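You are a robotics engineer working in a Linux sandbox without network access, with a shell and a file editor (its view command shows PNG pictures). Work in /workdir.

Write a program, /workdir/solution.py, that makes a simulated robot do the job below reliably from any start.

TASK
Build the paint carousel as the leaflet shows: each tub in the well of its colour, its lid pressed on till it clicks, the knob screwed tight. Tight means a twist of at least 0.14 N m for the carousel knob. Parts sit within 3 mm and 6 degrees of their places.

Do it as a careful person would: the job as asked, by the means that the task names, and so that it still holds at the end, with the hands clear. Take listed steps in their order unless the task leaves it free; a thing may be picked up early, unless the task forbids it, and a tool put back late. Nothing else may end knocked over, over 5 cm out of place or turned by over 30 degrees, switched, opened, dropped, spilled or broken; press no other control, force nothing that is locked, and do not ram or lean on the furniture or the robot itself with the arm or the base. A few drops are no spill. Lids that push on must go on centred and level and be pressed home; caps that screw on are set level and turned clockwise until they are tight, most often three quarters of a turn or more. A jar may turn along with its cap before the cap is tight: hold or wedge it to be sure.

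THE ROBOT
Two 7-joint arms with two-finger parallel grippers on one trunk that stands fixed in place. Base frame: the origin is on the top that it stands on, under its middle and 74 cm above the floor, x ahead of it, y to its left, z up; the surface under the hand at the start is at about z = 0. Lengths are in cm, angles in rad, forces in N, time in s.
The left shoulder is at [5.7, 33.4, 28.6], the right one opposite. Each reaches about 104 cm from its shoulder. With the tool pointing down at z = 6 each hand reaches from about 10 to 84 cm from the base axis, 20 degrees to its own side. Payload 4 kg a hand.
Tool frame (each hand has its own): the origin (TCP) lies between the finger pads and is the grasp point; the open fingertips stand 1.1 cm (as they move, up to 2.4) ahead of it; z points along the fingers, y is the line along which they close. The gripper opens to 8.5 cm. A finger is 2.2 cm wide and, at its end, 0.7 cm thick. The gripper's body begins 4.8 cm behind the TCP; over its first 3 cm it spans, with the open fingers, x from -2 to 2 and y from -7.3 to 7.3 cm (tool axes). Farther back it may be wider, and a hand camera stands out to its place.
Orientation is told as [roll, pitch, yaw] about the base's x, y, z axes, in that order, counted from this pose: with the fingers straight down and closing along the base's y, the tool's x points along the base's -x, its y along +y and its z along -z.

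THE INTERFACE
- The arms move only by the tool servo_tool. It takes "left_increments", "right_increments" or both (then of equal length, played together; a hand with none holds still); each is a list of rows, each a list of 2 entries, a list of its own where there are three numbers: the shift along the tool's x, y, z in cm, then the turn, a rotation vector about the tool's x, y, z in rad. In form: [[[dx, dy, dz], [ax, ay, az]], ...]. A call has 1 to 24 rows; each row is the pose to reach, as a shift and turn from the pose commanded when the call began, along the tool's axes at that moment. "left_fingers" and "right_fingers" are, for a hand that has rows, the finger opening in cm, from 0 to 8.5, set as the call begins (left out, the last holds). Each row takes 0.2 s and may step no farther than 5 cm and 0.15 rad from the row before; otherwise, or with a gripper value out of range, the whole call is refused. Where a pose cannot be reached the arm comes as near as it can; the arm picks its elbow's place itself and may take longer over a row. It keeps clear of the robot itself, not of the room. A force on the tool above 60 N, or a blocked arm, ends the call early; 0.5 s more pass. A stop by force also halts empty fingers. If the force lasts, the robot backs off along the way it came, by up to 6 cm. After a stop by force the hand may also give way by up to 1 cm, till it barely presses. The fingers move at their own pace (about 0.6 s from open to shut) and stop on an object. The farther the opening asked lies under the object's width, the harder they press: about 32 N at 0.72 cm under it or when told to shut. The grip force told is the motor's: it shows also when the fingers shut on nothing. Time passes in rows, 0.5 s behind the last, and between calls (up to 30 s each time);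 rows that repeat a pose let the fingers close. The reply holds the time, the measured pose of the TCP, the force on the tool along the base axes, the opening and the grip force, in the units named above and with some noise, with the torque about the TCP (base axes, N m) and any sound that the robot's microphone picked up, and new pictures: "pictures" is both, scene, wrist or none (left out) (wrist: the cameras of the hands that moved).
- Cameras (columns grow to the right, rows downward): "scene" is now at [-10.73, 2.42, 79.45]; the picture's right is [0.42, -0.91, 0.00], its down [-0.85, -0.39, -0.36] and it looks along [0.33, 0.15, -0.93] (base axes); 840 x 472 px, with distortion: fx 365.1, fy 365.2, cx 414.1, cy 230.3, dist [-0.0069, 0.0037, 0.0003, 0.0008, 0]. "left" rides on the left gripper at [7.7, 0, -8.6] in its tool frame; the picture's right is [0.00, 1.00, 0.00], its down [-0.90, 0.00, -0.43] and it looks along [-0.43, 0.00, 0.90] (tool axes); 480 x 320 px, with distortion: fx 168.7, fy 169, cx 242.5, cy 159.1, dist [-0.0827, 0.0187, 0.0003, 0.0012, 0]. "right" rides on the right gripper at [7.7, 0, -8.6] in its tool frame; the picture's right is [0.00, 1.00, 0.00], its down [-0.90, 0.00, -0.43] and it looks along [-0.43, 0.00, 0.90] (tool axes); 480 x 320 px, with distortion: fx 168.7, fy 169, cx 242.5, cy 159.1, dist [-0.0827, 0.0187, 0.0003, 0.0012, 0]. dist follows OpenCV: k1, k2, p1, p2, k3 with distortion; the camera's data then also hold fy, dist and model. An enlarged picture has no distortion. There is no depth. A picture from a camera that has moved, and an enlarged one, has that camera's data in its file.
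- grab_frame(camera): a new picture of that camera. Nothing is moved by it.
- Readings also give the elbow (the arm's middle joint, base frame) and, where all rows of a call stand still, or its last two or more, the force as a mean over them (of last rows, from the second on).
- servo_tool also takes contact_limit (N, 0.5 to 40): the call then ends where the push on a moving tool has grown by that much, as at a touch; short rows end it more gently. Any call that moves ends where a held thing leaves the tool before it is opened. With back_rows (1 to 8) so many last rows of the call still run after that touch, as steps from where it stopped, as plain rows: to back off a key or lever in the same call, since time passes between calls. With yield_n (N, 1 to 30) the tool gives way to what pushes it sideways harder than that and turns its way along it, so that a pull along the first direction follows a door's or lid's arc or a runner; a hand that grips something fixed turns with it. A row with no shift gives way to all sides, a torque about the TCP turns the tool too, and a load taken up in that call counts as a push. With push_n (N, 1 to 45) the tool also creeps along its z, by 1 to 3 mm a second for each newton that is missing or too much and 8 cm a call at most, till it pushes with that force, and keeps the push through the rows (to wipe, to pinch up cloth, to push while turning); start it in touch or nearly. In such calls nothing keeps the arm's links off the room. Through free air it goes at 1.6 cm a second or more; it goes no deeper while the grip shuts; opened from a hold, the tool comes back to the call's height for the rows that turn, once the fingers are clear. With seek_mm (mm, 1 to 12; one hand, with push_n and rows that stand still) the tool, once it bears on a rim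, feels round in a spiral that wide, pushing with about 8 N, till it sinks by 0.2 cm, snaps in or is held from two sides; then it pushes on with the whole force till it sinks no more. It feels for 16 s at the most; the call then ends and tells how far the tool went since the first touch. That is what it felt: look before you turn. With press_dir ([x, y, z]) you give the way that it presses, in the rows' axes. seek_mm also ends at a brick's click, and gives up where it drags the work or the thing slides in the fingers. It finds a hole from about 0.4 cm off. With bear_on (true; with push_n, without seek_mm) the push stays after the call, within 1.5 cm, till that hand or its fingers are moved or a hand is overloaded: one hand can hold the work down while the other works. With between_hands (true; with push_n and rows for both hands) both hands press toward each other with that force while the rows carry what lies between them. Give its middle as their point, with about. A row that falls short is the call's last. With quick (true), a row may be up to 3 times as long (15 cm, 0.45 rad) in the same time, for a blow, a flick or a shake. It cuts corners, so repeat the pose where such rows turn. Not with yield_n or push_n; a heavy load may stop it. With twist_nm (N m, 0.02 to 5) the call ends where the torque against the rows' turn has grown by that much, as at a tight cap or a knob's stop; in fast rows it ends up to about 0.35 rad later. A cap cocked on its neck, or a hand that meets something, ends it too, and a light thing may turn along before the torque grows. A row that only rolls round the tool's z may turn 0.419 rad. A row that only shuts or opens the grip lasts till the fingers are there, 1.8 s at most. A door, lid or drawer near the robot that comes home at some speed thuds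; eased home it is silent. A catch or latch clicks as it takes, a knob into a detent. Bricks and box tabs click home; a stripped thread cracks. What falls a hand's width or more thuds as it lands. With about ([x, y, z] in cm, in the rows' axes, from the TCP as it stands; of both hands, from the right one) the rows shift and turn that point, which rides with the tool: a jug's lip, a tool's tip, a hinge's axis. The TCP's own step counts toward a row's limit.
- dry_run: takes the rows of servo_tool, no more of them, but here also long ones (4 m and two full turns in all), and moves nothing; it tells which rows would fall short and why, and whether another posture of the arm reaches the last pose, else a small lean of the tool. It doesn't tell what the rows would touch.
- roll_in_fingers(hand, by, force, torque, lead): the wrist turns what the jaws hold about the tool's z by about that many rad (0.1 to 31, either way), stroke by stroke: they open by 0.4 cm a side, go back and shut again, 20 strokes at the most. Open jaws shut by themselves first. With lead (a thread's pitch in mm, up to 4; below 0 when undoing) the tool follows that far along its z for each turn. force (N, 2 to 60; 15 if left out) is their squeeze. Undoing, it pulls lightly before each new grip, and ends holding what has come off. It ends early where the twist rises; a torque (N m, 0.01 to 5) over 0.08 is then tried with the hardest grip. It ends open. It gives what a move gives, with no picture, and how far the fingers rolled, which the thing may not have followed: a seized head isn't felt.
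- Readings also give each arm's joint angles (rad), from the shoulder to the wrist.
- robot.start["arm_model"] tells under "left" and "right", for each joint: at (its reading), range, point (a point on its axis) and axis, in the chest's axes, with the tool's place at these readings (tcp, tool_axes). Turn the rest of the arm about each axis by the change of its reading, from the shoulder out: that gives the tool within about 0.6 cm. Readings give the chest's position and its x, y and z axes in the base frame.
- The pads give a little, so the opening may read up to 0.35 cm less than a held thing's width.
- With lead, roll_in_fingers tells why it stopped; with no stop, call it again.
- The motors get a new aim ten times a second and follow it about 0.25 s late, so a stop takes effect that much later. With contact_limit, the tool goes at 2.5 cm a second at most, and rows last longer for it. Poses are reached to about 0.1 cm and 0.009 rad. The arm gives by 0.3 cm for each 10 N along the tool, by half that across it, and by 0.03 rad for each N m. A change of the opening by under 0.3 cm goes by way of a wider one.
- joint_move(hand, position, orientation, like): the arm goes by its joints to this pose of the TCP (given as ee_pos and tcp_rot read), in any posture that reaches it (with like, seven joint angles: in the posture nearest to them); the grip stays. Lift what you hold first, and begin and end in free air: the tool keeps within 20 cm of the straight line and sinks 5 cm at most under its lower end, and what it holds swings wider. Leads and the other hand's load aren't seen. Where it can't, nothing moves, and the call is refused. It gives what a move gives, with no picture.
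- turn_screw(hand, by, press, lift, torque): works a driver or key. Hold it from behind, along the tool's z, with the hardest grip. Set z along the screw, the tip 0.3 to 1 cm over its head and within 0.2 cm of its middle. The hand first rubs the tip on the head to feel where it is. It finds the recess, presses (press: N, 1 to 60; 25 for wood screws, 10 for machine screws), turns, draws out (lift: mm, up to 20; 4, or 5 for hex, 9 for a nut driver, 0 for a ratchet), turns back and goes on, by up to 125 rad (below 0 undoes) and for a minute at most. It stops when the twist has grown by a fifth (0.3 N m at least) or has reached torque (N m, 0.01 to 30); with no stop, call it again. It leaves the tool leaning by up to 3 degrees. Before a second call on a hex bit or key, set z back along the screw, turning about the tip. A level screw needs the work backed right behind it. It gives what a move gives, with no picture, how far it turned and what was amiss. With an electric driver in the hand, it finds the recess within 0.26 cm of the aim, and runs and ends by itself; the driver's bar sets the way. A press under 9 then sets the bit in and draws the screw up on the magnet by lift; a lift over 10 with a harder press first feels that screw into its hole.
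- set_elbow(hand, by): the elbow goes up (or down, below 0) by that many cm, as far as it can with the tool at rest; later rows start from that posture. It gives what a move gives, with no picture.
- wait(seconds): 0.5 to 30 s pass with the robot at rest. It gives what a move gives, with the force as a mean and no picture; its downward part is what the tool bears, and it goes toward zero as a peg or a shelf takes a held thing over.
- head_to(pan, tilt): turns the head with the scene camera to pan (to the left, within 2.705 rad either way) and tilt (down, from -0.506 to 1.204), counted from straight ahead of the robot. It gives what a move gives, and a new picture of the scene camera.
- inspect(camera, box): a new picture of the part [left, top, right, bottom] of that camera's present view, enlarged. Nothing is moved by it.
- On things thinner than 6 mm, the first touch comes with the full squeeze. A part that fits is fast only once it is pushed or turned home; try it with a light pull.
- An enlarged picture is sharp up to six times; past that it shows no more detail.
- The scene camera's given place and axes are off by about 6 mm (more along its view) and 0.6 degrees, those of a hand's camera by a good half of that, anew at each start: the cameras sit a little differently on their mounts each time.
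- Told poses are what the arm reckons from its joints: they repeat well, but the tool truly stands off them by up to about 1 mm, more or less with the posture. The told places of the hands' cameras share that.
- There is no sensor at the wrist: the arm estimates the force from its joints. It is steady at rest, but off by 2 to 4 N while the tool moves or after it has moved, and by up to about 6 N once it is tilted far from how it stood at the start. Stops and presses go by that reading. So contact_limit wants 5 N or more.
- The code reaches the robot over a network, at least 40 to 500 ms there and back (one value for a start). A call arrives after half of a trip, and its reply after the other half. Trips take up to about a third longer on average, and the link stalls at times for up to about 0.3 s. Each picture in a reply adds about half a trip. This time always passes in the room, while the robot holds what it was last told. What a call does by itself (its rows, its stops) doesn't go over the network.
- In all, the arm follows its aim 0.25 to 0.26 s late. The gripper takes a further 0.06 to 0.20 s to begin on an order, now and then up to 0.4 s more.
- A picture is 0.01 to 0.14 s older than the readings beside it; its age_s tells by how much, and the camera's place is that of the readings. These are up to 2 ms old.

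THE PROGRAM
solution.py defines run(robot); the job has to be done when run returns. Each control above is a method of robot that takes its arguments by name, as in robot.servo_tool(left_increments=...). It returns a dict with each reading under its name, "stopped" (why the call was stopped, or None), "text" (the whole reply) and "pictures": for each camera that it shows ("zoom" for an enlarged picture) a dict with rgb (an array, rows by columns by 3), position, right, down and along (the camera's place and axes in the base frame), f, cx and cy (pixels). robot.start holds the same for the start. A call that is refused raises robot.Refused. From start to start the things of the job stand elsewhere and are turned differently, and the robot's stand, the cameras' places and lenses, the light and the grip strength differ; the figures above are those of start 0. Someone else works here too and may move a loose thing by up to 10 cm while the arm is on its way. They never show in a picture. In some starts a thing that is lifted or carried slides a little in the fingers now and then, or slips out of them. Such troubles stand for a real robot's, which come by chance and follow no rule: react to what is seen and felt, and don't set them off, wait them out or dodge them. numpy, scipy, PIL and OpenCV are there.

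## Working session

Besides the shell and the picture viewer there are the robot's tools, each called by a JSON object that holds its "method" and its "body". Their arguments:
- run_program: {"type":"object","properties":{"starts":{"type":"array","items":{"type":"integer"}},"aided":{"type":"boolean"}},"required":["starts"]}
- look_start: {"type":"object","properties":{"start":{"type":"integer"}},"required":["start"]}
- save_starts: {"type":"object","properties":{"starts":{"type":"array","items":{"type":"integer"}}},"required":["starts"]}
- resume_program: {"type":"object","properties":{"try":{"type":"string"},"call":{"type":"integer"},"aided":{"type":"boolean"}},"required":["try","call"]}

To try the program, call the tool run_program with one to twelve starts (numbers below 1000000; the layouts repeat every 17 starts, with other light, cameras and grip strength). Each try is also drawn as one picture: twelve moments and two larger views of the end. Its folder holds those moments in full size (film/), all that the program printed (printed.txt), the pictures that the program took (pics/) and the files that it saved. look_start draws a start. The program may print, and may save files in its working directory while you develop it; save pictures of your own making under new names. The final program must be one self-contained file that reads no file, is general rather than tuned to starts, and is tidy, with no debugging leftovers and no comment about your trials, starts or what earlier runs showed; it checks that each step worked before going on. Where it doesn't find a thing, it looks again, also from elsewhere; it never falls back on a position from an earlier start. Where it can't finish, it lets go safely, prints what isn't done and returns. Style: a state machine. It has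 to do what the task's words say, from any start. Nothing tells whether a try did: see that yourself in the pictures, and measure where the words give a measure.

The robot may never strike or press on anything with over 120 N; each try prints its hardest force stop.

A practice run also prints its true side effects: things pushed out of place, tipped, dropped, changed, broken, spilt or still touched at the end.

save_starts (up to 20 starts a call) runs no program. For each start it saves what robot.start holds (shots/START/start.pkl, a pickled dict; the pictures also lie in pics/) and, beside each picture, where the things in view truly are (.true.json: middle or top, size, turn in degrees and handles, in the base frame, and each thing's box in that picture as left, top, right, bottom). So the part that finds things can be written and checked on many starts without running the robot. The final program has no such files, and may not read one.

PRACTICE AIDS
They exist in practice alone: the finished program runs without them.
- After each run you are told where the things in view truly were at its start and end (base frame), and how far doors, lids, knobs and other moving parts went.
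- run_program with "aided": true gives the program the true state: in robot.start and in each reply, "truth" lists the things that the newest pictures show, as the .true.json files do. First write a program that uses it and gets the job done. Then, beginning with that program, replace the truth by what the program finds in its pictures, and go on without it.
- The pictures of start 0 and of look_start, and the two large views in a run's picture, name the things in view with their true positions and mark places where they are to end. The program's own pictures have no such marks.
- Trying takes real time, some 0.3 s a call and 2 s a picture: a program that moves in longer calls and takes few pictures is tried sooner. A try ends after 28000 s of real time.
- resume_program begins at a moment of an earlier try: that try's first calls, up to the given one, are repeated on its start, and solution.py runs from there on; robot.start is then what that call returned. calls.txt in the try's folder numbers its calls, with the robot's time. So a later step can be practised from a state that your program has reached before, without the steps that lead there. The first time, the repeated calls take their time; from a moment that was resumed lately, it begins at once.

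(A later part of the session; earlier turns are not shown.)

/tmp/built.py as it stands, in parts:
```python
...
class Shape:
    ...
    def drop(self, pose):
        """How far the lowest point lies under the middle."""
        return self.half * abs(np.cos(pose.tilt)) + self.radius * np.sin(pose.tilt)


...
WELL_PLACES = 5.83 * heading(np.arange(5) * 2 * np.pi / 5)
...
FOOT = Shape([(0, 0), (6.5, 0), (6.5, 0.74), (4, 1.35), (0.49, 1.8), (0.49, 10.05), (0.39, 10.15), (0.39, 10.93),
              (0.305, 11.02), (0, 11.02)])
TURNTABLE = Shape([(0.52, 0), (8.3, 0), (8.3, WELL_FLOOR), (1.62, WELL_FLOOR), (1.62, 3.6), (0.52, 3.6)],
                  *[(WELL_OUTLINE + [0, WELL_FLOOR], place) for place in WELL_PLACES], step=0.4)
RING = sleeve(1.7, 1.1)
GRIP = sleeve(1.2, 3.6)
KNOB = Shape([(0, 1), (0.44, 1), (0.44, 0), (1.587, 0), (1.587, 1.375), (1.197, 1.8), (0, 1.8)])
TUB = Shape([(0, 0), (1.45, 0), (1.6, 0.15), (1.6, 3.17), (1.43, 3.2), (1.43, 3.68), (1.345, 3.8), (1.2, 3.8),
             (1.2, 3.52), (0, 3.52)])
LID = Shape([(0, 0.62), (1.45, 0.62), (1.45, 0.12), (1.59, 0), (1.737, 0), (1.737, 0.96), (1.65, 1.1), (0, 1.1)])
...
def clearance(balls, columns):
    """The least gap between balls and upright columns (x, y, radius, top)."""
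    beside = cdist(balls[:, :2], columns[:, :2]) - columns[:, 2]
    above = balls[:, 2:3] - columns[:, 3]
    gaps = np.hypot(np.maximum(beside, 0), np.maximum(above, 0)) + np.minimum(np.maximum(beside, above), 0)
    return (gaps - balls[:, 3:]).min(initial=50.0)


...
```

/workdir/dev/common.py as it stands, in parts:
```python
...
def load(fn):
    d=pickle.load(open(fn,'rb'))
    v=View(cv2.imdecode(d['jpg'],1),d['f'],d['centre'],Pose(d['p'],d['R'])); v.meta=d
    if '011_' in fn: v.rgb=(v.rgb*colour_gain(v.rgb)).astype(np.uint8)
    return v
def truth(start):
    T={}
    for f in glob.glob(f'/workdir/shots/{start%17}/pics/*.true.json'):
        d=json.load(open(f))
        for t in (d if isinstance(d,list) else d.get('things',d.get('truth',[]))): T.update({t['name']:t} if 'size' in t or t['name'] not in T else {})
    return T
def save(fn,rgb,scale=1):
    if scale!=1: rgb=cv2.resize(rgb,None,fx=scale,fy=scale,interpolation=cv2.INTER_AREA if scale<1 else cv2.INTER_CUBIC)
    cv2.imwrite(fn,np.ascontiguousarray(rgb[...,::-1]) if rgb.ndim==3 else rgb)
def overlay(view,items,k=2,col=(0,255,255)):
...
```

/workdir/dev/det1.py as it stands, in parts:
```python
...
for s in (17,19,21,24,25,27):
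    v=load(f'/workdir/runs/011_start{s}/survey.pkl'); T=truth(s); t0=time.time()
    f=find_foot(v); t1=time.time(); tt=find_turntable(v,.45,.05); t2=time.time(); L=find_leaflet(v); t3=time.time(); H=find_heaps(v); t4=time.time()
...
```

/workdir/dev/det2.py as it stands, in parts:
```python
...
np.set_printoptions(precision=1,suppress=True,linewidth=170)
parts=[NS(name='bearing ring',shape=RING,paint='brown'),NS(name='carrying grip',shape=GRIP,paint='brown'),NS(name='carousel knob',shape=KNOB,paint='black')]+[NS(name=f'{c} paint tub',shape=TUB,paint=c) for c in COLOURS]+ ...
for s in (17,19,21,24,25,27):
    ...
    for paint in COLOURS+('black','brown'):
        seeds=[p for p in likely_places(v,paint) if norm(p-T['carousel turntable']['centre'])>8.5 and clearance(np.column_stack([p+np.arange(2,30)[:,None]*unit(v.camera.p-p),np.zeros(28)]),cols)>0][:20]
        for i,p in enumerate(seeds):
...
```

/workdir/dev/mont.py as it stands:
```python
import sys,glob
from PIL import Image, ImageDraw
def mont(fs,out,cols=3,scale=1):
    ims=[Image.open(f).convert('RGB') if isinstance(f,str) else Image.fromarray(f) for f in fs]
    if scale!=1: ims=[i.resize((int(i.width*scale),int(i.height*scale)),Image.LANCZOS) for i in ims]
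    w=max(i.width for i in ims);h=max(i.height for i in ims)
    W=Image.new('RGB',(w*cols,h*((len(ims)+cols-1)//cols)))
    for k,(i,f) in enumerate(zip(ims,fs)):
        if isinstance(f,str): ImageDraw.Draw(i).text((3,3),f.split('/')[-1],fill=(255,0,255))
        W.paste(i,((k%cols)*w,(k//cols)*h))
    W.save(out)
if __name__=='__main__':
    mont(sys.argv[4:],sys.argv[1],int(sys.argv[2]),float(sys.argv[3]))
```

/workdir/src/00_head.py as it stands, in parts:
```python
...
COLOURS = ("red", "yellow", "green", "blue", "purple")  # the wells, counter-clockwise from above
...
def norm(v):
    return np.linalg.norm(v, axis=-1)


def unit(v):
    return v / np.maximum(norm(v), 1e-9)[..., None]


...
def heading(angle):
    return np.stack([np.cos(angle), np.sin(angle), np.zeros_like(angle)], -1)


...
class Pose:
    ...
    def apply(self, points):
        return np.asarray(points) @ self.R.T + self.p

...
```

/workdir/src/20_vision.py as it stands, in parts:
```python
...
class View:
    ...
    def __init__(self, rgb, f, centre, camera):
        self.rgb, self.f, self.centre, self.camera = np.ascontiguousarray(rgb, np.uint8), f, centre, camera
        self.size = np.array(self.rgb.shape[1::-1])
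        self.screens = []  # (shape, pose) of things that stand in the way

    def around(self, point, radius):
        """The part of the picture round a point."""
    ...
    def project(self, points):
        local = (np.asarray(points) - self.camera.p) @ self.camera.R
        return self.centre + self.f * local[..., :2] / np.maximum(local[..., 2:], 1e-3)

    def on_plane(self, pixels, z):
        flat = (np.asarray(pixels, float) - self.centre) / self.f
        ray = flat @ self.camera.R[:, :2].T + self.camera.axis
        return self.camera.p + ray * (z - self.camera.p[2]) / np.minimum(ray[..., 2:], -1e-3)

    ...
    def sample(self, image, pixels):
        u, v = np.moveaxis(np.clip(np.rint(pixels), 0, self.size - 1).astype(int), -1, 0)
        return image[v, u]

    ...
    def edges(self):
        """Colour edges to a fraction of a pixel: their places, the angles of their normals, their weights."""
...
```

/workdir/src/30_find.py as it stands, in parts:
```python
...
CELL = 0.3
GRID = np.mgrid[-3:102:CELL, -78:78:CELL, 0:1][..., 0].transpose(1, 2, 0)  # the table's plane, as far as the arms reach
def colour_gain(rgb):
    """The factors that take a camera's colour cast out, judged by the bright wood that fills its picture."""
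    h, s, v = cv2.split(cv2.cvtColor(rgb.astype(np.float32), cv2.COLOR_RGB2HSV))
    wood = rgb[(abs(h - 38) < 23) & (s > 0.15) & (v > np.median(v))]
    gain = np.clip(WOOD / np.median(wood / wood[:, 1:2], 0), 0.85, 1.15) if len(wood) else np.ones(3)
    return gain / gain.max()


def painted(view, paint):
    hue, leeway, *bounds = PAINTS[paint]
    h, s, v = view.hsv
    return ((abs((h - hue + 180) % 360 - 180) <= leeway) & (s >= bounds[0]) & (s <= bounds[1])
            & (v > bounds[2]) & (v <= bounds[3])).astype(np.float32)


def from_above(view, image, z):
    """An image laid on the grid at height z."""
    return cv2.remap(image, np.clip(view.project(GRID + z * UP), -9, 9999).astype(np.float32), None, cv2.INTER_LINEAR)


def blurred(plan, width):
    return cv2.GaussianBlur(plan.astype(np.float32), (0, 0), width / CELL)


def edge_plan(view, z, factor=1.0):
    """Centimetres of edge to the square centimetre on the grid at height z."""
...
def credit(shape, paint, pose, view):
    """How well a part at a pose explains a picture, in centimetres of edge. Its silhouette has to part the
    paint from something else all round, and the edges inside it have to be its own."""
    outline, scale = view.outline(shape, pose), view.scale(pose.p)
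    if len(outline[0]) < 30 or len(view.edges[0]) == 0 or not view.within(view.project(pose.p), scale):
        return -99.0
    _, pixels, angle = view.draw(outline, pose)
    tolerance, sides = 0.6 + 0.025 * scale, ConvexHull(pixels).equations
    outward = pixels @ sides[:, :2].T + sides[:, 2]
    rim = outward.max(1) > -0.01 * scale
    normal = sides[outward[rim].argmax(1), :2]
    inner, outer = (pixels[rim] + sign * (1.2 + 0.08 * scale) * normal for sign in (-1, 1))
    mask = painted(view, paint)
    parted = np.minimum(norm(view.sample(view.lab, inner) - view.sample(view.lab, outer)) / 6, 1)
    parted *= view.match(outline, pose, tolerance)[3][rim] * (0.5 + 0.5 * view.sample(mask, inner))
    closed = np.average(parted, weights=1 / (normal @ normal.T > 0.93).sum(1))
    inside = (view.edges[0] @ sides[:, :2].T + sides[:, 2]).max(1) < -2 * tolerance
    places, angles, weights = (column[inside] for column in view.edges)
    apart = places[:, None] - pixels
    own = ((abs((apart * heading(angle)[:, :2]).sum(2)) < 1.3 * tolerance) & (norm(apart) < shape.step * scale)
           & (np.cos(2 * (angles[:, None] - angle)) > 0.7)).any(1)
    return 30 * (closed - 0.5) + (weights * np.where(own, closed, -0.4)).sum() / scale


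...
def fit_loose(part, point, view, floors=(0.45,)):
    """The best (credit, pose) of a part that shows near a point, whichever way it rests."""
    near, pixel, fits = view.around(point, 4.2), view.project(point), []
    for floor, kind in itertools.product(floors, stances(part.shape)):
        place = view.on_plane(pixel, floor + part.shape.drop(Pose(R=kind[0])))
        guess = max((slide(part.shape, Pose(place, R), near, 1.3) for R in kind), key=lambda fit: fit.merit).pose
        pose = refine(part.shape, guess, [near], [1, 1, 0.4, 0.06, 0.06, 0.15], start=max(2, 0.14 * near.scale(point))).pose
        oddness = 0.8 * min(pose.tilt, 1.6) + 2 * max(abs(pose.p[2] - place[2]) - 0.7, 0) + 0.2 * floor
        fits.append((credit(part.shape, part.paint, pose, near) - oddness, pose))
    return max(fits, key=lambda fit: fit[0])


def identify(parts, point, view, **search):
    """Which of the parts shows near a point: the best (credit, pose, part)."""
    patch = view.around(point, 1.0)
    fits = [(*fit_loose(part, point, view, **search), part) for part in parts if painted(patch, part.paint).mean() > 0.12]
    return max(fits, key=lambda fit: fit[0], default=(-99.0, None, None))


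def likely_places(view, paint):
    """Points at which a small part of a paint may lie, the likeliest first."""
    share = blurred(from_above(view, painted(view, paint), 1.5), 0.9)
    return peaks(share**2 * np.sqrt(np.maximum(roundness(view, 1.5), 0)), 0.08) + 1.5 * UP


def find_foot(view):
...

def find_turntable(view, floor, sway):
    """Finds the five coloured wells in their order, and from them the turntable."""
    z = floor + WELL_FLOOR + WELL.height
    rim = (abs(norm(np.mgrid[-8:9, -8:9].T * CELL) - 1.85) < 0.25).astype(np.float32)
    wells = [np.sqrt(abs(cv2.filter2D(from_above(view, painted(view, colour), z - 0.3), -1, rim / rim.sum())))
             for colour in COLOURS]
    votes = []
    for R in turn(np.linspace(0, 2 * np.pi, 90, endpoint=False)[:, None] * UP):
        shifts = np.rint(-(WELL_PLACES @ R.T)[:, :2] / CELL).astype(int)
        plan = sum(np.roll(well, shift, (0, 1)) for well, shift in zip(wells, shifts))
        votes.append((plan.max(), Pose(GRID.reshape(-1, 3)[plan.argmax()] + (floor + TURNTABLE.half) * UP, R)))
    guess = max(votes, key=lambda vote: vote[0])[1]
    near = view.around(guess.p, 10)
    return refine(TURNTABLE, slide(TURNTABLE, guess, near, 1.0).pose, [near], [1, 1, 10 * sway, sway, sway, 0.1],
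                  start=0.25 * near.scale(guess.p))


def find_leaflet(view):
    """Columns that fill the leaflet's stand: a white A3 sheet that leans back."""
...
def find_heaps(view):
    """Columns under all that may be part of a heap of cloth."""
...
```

```bash
cd /workdir && sed -n 62,92p runs/009_start3/solution.py | cut -c1-240; grep -o "left_elbow.*heard.*" runs/009_start3/printed.txt | cut -c1-300; grep -h -B4 -A10 "push_n=10,twist" runs/00[5-8]*/solution.py | head -18 | cut -c1-220
```

```text
    print('   ',[(t['name'].split()[-1],t['centre'],t['yaw'],t['tilt']) for t in robot.grab_frame(camera=cam)['truth'] if any(n in t['name'] for n in names)])
def run(robot):
    robot.start=robot.wait(seconds=.5)
    L=H(robot,'left'); R=H(robot,'right')
    F=np.array([35.8,3.7,0])
    r=robot.joint_move(hand='left',position=[35.8,3.7,20],orientation=[0,0,3.0],like=[0.8,0.4,0,1.8,0,1,0]); L.take(r); L.cp,L.cR=np.array([35.8,3.7,20]),rot(3.)
    for i,yaw in enumerate((4.5,3,1.5,0.3)):
        L.go([35.8,3.7,16],rot(yaw),fingers=8.5); L.zoom(F+[0,0,4],9.5,f'car{i}'); L.zoom(F+[0,0,11],3,f'knobon{i}')
    for col,a,yaw in (('yellow',-92+72,np.radians(-20+180)),('blue',-92+216,np.radians(124))):
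        a=np.radians(a); W=F+5.8*np.array([np.cos(a),np.sin(a),0])
        pick2(L,col+' paint tub' if col=='yellow' else 'green paint tub',.1,3.2,1.5,col+'tub')
        L.go(W+[0,0,20],rot(yaw)); L.go(W+[0,0,13]); L.zoom(W+[0,0,4.5],3,col+'well_over')
        L.go(W+[0,0,9.5]); r=L.go(W+[0,0,7],step=.2,contact_limit=8); print(brief(r,'left'))
        hold(L,5); L.go(W+[0,0,13]); L.zoom(W+[0,0,6],3,col+'tub_in'); st(robot,('tub','turnt'))
        pick2(L,col+' tub lid',-.4,3.5,1.5,col+'lid')
        L.go(W+[0,0,20],rot(yaw)); L.go(W+[0,0,14]); L.zoom(W+[0,0,7],3,col+'lid_over')
        L.go(W+[0,0,10.5]); r=L.go(W+[0,0,8],step=.15,contact_limit=6); print(brief(r,'left')); st(robot,(col,'turnt'))
        if col=='blue':
            r=L.go(W+[0,0,8],step=.1,contact_limit=20); print(brief(r,'left')); st(robot,(col,'turnt'))
        hold(L,5); L.go(W+[0,0,13]); L.zoom(W+[0,0,7],3,col+'lid_set'); st(robot,(col,'turnt'))
        hold(L,0); L.go(W+[0,0,11.2]); r=L.go(W+[0,0,9],step=.15,contact_limit=5); print(brief(r,'left'))
        for n in (10,15,20,25,30):
            r=hold(L,0,n=8,push_n=n); st(robot,(col,'turnt','foot'))
        L.cp=L.p
        L.go(W+[0,0,13],fingers=8.5); L.zoom(W+[0,0,7],3,col+'lid_on'); st(robot,(col,'turnt'))
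    if 'left_ee_pos' not in robot.start: robot.start=robot.wait(seconds=.5)
    L=H(robot,'left'); R=H(robot,'right')
    F=np.array([35.8,3.7,0])
    for k in range(4):
        r=robot.servo_tool(left_increments=[[[0,0,0],[0,0,.1*i]] for i in range(1,13)],push_n=10,twist_nm=.25); L.take(r)
        print(brief(r,'left')); st(robot)
        if r['stopped']: break
    for k in range(3):
        r=robot.roll_in_fingers(hand='left',by=6.28,force=30,torque=0.2,lead=1.5); L.take(r)
        print(brief(r,'left')); st(robot)
        if r['stopped']: break
```

```bash
cd /workdir && ls runs/011_start19/film | head -20 && python -c "
from PIL import Image;import glob
f=sorted(glob.glob('runs/011_start19/film/*'));i=Image.open(f[2]);print(i.size);i.save('pics/a.png')"
```

```text
00_0s.png
01_20s.png
02_22s.png
03_28s.png
04_39s.png
05_44s.png
06_56s.png
07_66s.png
08_78s.png
09_91s.png
10_97s.png
11_105s.png
(640, 400)
```

View /workdir/pics/a.png

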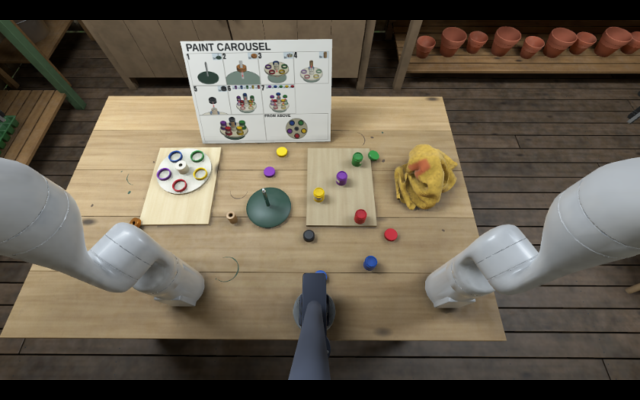

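```bash
cd /workdir && cat > src/35_world.py <<'EOF'
# ---------------------------------------------------------------- what is where

@dataclass(eq=False)
class Part:
    name: str
    shape: Shape
    paint: str
    width: float  # where the fingers take it,
    grab: float  # which is this far above its bottom
    floor: float  # the height of its bottom in the finished carousel
    after: "Part" = None  # what has to be in place before it
    pose: Pose = None
    done: bool = False
    failures: int = 0
    bad_grasps: list = field(default_factory=list)

    @property
    def stands(self):
        return self.pose.tilt < 0.8

    def balls(self):
        """The part as balls (x, y, z, radius) in its own frame."""
        if self.shape is TURNTABLE:
            return np.array([(*point[:2], -0.9, 0.9) for point in 7.5 * heading(np.arange(36) * np.pi / 18)]
                            + [(0, 0, 0, 1.8)])
        rim = (self.shape.radius - 0.4) * heading(np.arange(8) * np.pi / 4)
        return np.array([(x, y, end * (self.shape.half - 0.45), 0.5) for x, y, _ in rim for end in (-1, 1)])

    def columns(self):
        """The part as upright columns (x, y, radius, top)."""
        shape, (x, y, z) = self.shape, self.pose.p
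        if shape is TURNTABLE:
            return [(x, y, shape.radius, z), (x, y, self.width / 2, z + shape.half)]
        radius = shape.radius + 0.25 * shape.half * np.sin(self.pose.tilt)
        return [(x, y, radius, z + shape.drop(self.pose))]


class World:
    def __init__(self, fixtures):
        self.ring = Part("bearing ring", RING, "brown", 3.4, 0.5, 1.8)
        self.turntable = Part("turntable", TURNTABLE, "white", 3.25, 2.75, 2.9, self.ring)
        self.grip = Part("carrying grip", GRIP, "brown", 2.4, 2.2, 6.5, self.turntable)
        self.knob = Part("knob", KNOB, "black", 3.2, 0.65, 10.25, self.grip)
        self.tubs = [Part(f"{colour} tub", TUB, colour, 3.2, 2.4, 3.7, self.knob) for colour in COLOURS]
        self.lids = [Part(f"{tub.paint} lid", LID, tub.paint, 3.5, 0.5, 7.0, tub) for tub in self.tubs]
        self.parts = [self.ring, self.turntable, self.grip, self.knob, *self.tubs, *self.lids]
        self.fixtures = np.array(fixtures, float)  # columns that never move
        self.post = None  # the point of the table under the post
        self.spots = np.zeros((0, 3))  # flat places to set a part down
        self.blanks = []  # where a part seemed to be and was not

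    def columns(self, *left_out):
        columns = [column for part in self.parts if part.pose and part not in left_out for column in part.columns()]
        if self.post is not None:
            columns += [(*self.post[:2], radius, top) for radius, top in ((6.5, 0.9), (4.5, 1.5), (0.5, FOOT.height))]
        return np.vstack([self.fixtures, *columns])

    def seat(self, part):
        """Where a part's middle is to end."""
        place = self.post
        if part.paint in COLOURS:
            place = self.turntable.pose.apply(WELL_PLACES[COLOURS.index(part.paint)])
        return np.r_[place[:2], part.floor + part.shape.half]

    def seated(self, part):
        """Whether a part sits where it belongs; the knob may still be high on its thread."""
        if part.pose is None or (part.after and not part.after.done):
            return False
        off = part.pose.p - self.seat(part)
        return norm(off[:2]) < 0.45 and -0.35 < off[2] < (0.9 if part is self.knob else 0.35) and part.pose.tilt < 0.1

    def in_the_way(self, part):
        """Whether a part lies where the turntable would hit it or shut it in."""
        return (not self.turntable.done and part not in (self.ring, self.turntable) and part.pose is not None
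                and norm((part.pose.p - self.post)[:2]) < TURNTABLE.radius + (3.2 if part.stands else 6))

    def covered(self, point, view):
        """Whether a known thing stands at a point or before it."""
        ray = point + np.arange(-1, 40, 0.5)[:, None] * unit(view.camera.p - point)
        columns = self.columns()
        columns = columns[(columns[:, 2] < 4) | (columns[:, 3] > 6)]
        return clearance(np.column_stack([ray, np.zeros(len(ray))]), columns) < 0

    def floors(self, point):
        """The heights on which a part that shows at a point may rest."""
        on_turntable = self.turntable.pose and norm((point - self.turntable.pose.p)[:2]) < 11
        return (0.45, self.turntable.pose.p[2] - 0.6) if on_turntable else (0.45,)

    def scan(self, view, sought=None):
        """Gives poses to the missing parts that show in a picture. For the sought one a hint is enough."""
        if self.turntable.pose is None:
            fit = find_turntable(view, 0.45, 0.05)
            self.turntable.pose = fit.pose if fit.support > 0.33 else None
        missing, sightings = [part for part in self.parts if part.pose is None and part is not self.turntable], []
        for paint in (*COLOURS, "black", "brown"):
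            parts = [part for part in missing if part.paint == paint]
            places = (point for point in likely_places(view, paint) if not self.covered(point, view)) if parts else ()
            sightings = [(*fit_loose(part, point, view, self.floors(point)), part)
                         for point in itertools.islice(places, 18) for part in parts]
            for worth, pose, part in sorted(sightings, key=lambda sighting: -sighting[0]):
                doubtful = part is not sought or any(norm(pose.p - blank) < 2.5 for blank in self.blanks)
                if part.pose is None and worth > (5.5 if doubtful else 1.0) and not self.covered(pose.p, view):
                    part.pose = pose

    def chart(self, view):
        """Notes the tall things and the parts in a picture of the whole table, and flat places among the parts."""
        self.fixtures = np.vstack([self.fixtures, find_leaflet(view), find_heaps(view)])
        self.scan(view)
        corners = np.vstack([self.post + 6 * heading(np.arange(6.0)), *(part.pose.p for part in self.parts if part.pose)])
        sides = ConvexHull(corners[:, :2]).equations
        among = (GRID[..., :2] @ sides[:, :2].T + sides[:, 2]).max(-1) < 2
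        wood = from_above(view, painted(view, "brown") * (1 - painted(view, "black")), 0.5) > 0.5
        plain = ndimage.distance_transform_edt(wood & (blurred(edge_plan(view, 0.5), 0.5) < 0.3)) * CELL > 3.2
        self.spots = GRID[::5, ::5][(among & plain)[::5, ::5]]


EOF
python - <<'EOF'
p='/workdir/src/30_find.py'; s=open(p).read()
s=s.replace('''    return 30 * (closed - 0.5) + (weights * np.where(own, closed, -0.4)).sum() / scale
''','''    filled = view.sample(mask, np.linspace(pixels.mean(0), pixels[rim], 6)[1:-1]).mean()
    return (30 * (closed - 0.5) + 25 * min(filled - 0.4, 0)
            + closed * weights[own].sum() / scale - min(0.4 * weights[~own].sum() / scale, 3))
''').replace('''    return ((abs((h - hue + 180) % 360 - 180) <= leeway) & (s >= bounds[0]) & (s <= bounds[1])
''','''    return (((abs((h - hue + 180) % 360 - 180) <= leeway) | (s < 0.16 - 2 * bounds[0])) & (s >= bounds[0]) & (s <= bounds[1])
''')
a=s.index('def identify'); b=s.index('def likely_places')
s=s[:a]+s[b:]
open(p,'w').write(s)
EOF
cd dev && cat > det3.py <<'EOF'
from common import *
import time
np.set_printoptions(precision=1,suppress=True,linewidth=170)
def tname(p): return {'turntable':'carousel turntable','knob':'carousel knob'}.get(p.name,p.name.replace(' tub',' paint tub').replace(' lid',' tub lid'))
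ims=[]
for s in (17,19,21,24,25,27):
    v=load(f'/workdir/runs/011_start{s}/survey.pkl'); T=truth(s); t0=time.time()
    w=World([(5.7,33.4,7,38),(5.7,-33.4,7,38),(0,0,5,8),(0,0,3.3,70)]); w.post=find_foot(v).pose.p*[1,1,0]; w.chart(v)
    print(s,round(time.time()-t0),len(w.spots),[(p.name,p.pose and p.pose.p) for p in w.parts if p.pose is None or norm(p.pose.p-T.get(tname(p),{}).get('centre',0))>2.5])
    im=v.rgb.copy()
    for q in v.project(w.spots): cv2.circle(im,tuple(q.astype(int)),3,(0,255,255),-1)
    for q in v.project(w.fixtures[:,[0,1,3]]): cv2.circle(im,tuple(q.astype(int)),2,(255,0,255),-1)
    ims.append(im[:800,150:1400])
mont(ims,'/workdir/pics/a.png',3,.42)
EOF
python det3.py
```

```text
17 10 40 [('knob', None), ('green lid', None)]
19 11 1 [('bearing ring', None), ('blue lid', None)]
21 12 20 [('bearing ring', None), ('red tub', array([ 14.8, -10.1,   4. ]))]
24 9 15 [('bearing ring', None)]
25 7 59 []
27 11 3 [('bearing ring', None), ('knob', None)]
```

View /workdir/pics/a.png

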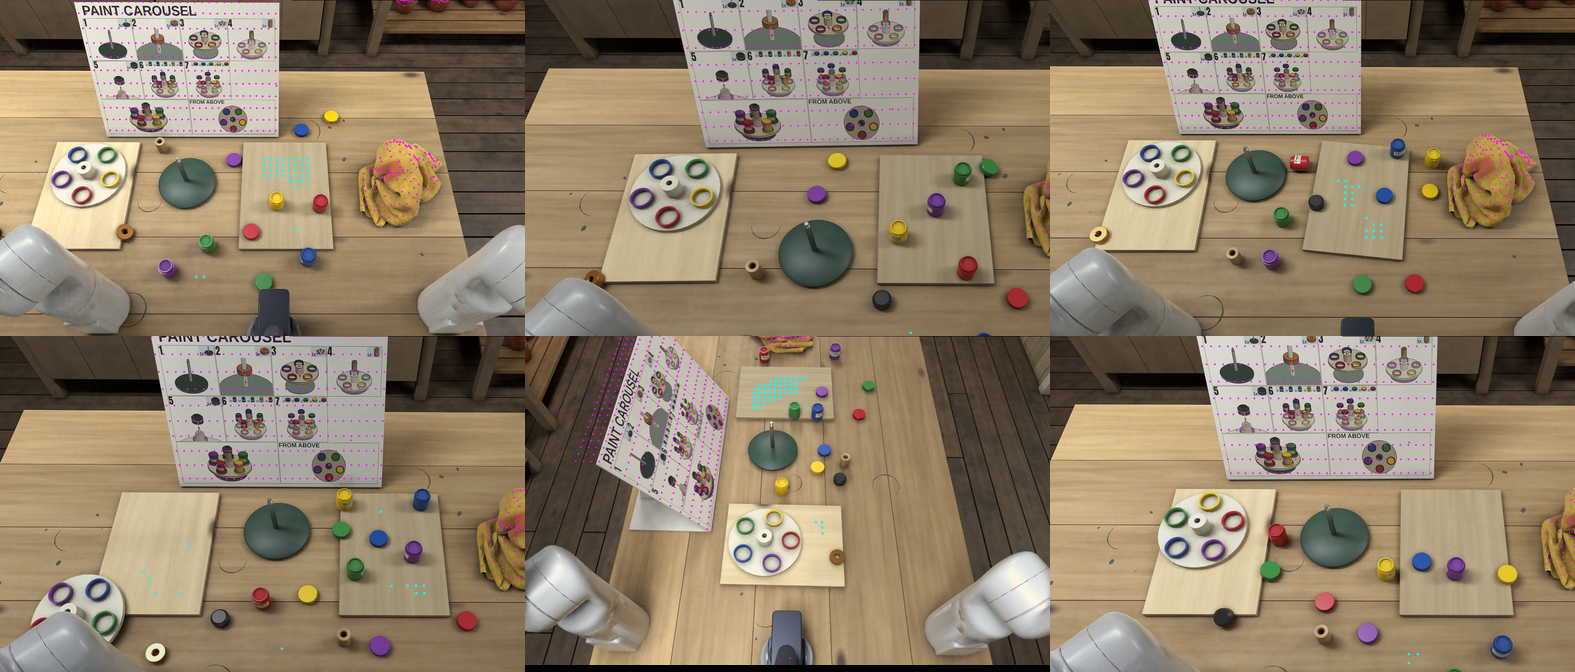

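```bash
cd /workdir && python - <<'EOF'
p='/workdir/src/35_world.py'; s=open(p).read()
a=s.index('    def covered'); b=s.index('    def floors')
s=s[:a]+'''    def covered(self, point, view):
        """Whether a known thing stands at a point or before it."""
        ray = view.on_plane(view.project(point), 0.8) + np.arange(0, 40, 0.5)[:, None] * unit(view.camera.p - point)
        columns = self.columns()
        return clearance(np.column_stack([ray, np.full(len(ray), 0.2)]), columns[columns[:, 2] < 3]) < 0

'''+s[b:]
a=s.index('        among = ')
s=s[:a]+'''        among = (GRID[..., :2] @ sides[:, :2].T + sides[:, 2]).max(-1) < 4
        wood = from_above(view, painted(view, "brown") * (1 - painted(view, "black")), 0.5) > 0.5
        lab = from_above(view, view.lab, 0.5)
        room = ndimage.distance_transform_edt(wood & (norm(lab - blurred(lab, 0.5)) < 2.2)) * CELL
        self.spots = np.dstack([GRID[..., :2], room])[::3, ::3][(among & (room > 2.4))[::3, ::3]]


'''
s=s.replace("# flat places to set a part down","# flat places to set a part down (x, y, radius)")
open(p,'w').write(s)
EOF
cd dev && python det3.py
```

```text
17 10 255 []
19 12 238 [('bearing ring', None), ('blue lid', None)]
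21 13 297 [('red tub', None)]
24 12 251 [('bearing ring', None)]
25 9 526 []
27 14 133 [('bearing ring', None), ('knob', None)]
```

View /workdir/pics/a.png

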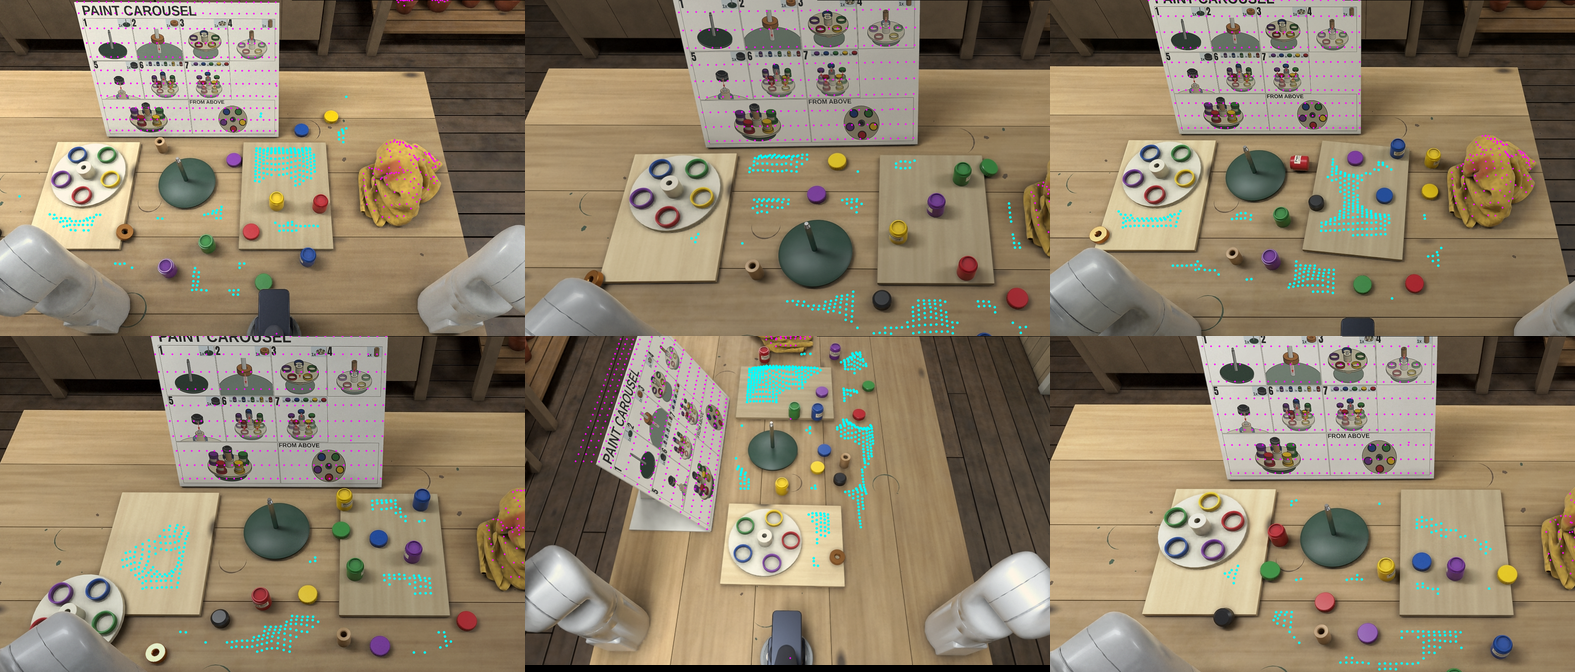

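```bash
cd /workdir/dev && cat > det4.py <<'EOF'
from common import *
np.set_printoptions(precision=1,suppress=True,linewidth=170)
w=World([(0,0,1,1)]); ims=[]
for s,f,part,n in ((24,'survey',w.ring,'bearing ring'),(21,'survey',w.tubs[0],'red paint tub'),(27,'survey',w.knob,'carousel knob'),(19,'sweep',w.ring,'bearing ring'),(17,'survey',w.grip,'carrying grip')):
    v=load(f'/workdir/runs/011_start{s}/{f}.pkl'); c=np.array(truth(s)[n]['centre'])
    P=likely_places(v,part.paint); i=norm(P-c).argmin(); cr,pose=fit_loose(part,P[i],v); print(n,i,P[i]-c,cr,pose.tilt)
    near=v.around(P[i],4.2); im=overlay(near,[],3); ims.append(overlay(near,[(part.shape,pose)],3))
    for (a,b),wt in zip((near.edges[0]+.5)*3-.5,near.edges[2]): im[int(b),int(a)]=(0,255*wt,0)
    ims.append(im); ims.append(cv2.resize(painted(near,part.paint)*255,None,fx=3,fy=3).astype(np.uint8))
mont(ims[0::3]+ims[1::3]+ims[2::3],'/workdir/pics/a.png',5,.8)
EOF
python det4.py
```

```text
bearing ring 94 [-0.3  1.8  0.9] -12.176364969980872 1.536395487423982
red paint tub 1 [-0.7 -0.6 -0.1] 1.6577435876402118 1.5614198287847758
carousel knob 15 [ 0.6 -0.7  0. ] 2.625541304549812 0.4607563078110524
bearing ring 8 [-0.3 -1.   0.3] 1.8040701092495708 0.19537369997825246
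carrying grip 20 [ 0.7  1.3 -0.3] 6.744703028256263 0.012589084415414974
```

View /workdir/pics/a.png

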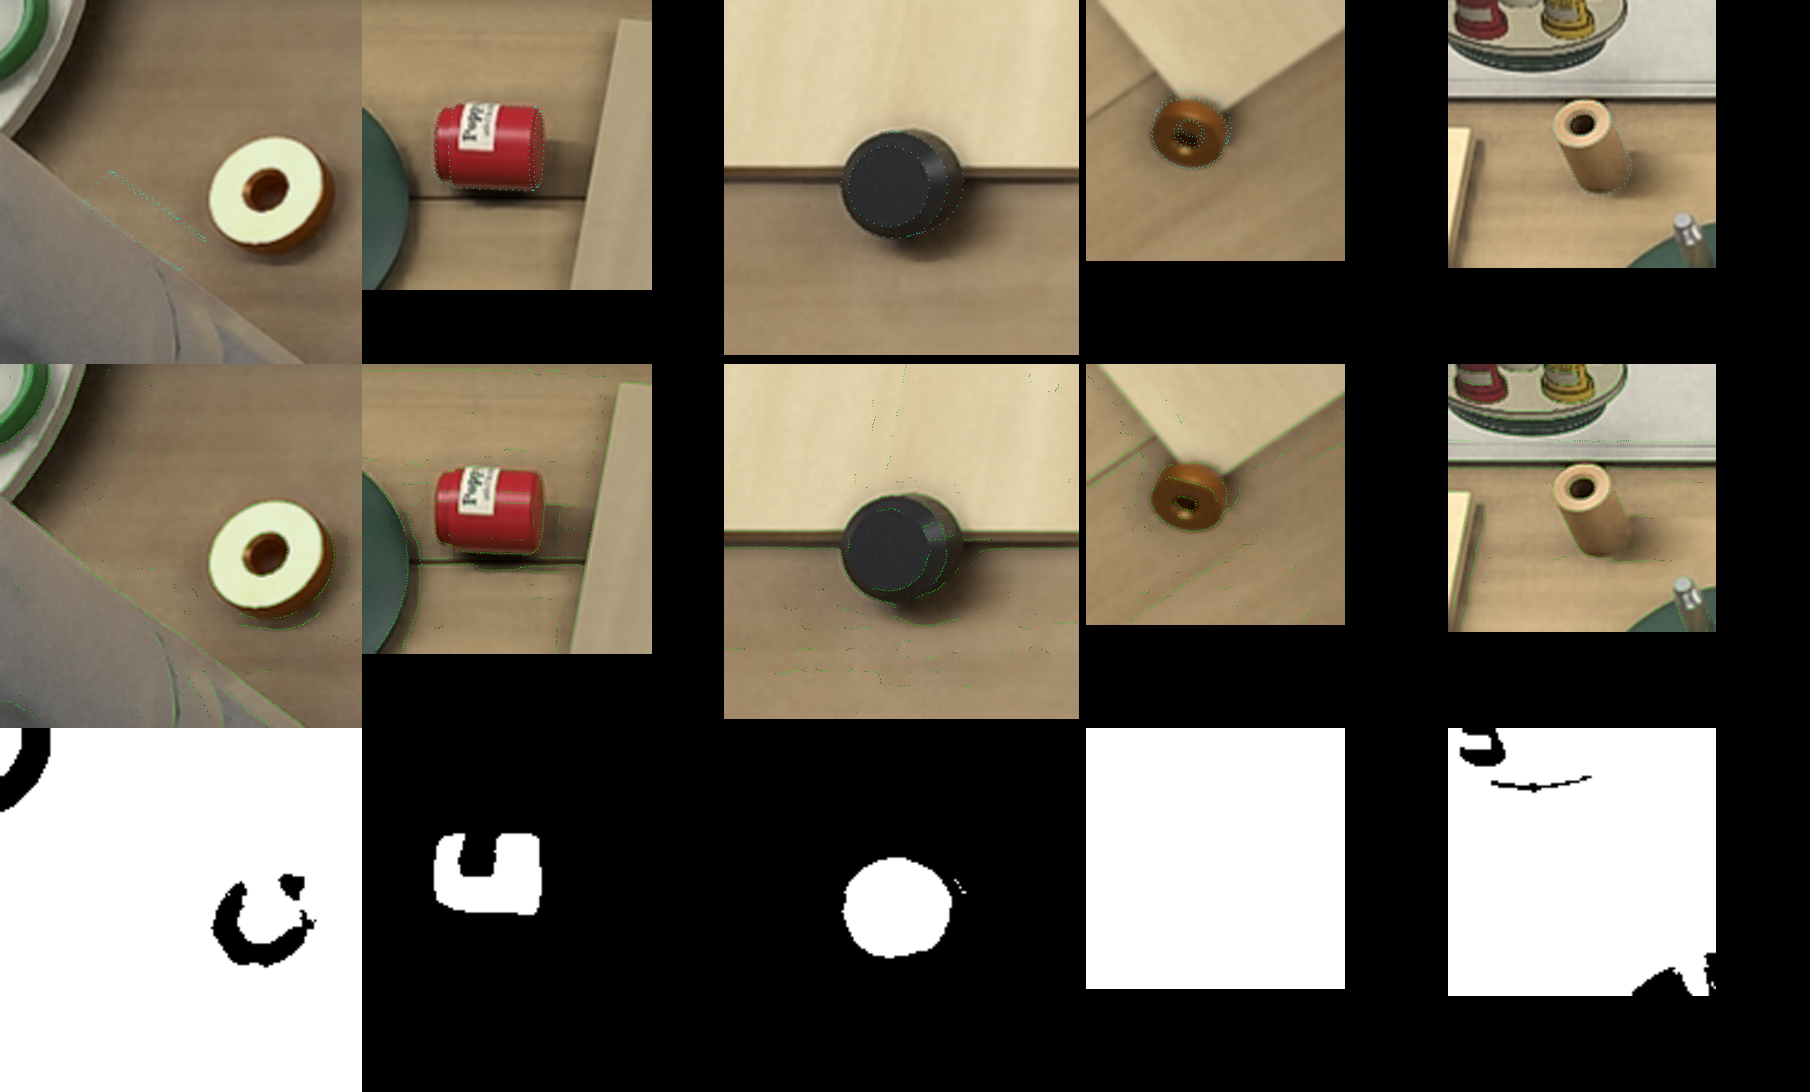

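```bash
cd /workdir && python - <<'EOF'
p='/workdir/src/30_find.py'; s=open(p).read()
s=s.replace("return gain / gain.max()","return gain / gain.min()")
s=s.replace('''    closed = np.average(parted''','''    inner, outer = (view.sample(mask, pixels[rim] + sign * 0.22 * scale * normal) for sign in (-1, 1))
    parted = np.maximum(parted, 0.75 * inner * (1 - outer))
    closed = np.average(parted''').replace('view.around(point, 4.2)','view.around(point, 4.4)').replace('near, 1.3) for R','near, 1.7) for R')
open(p,'w').write(s)
p='/workdir/src/20_vision.py'; s=open(p).read()
s=s.replace("np.ascontiguousarray(rgb, np.uint8), f","np.clip(rgb, 0, 255).astype(np.uint8), f")
open(p,'w').write(s)
p='/workdir/dev/common.py'; s=open(p).read()
s=s.replace("(v.rgb*colour_gain(v.rgb)).astype","np.clip(v.rgb*colour_gain(v.rgb),0,255).astype")
open(p,'w').write(s)
EOF
cd dev; python det4.py; python det3.py
```

```text
bearing ring 6 [-1.2 -0.6  0.9] 15.108775740508184 0.02479436807361447
red paint tub 1 [-0.7 -0.6 -0.1] 5.968871444669527 1.5620823949333715
carousel knob 13 [ 0.6 -0.7  0. ] 4.382464260432047 0.4644809589847828
bearing ring 10 [-0.3 -1.   0.3] 10.302778679493692 0.476837202443365
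carrying grip 21 [ 0.7  1.3 -0.3] 6.1389594149756475 0.016149981478435375
17 15 201 []
19 15 199 [('bearing ring', None), ('blue lid', None)]
21 15 289 []
24 15 269 []
25 11 482 []
27 18 117 [('bearing ring', array([45.1, 38.1,  4.6])), ('knob', None)]
```

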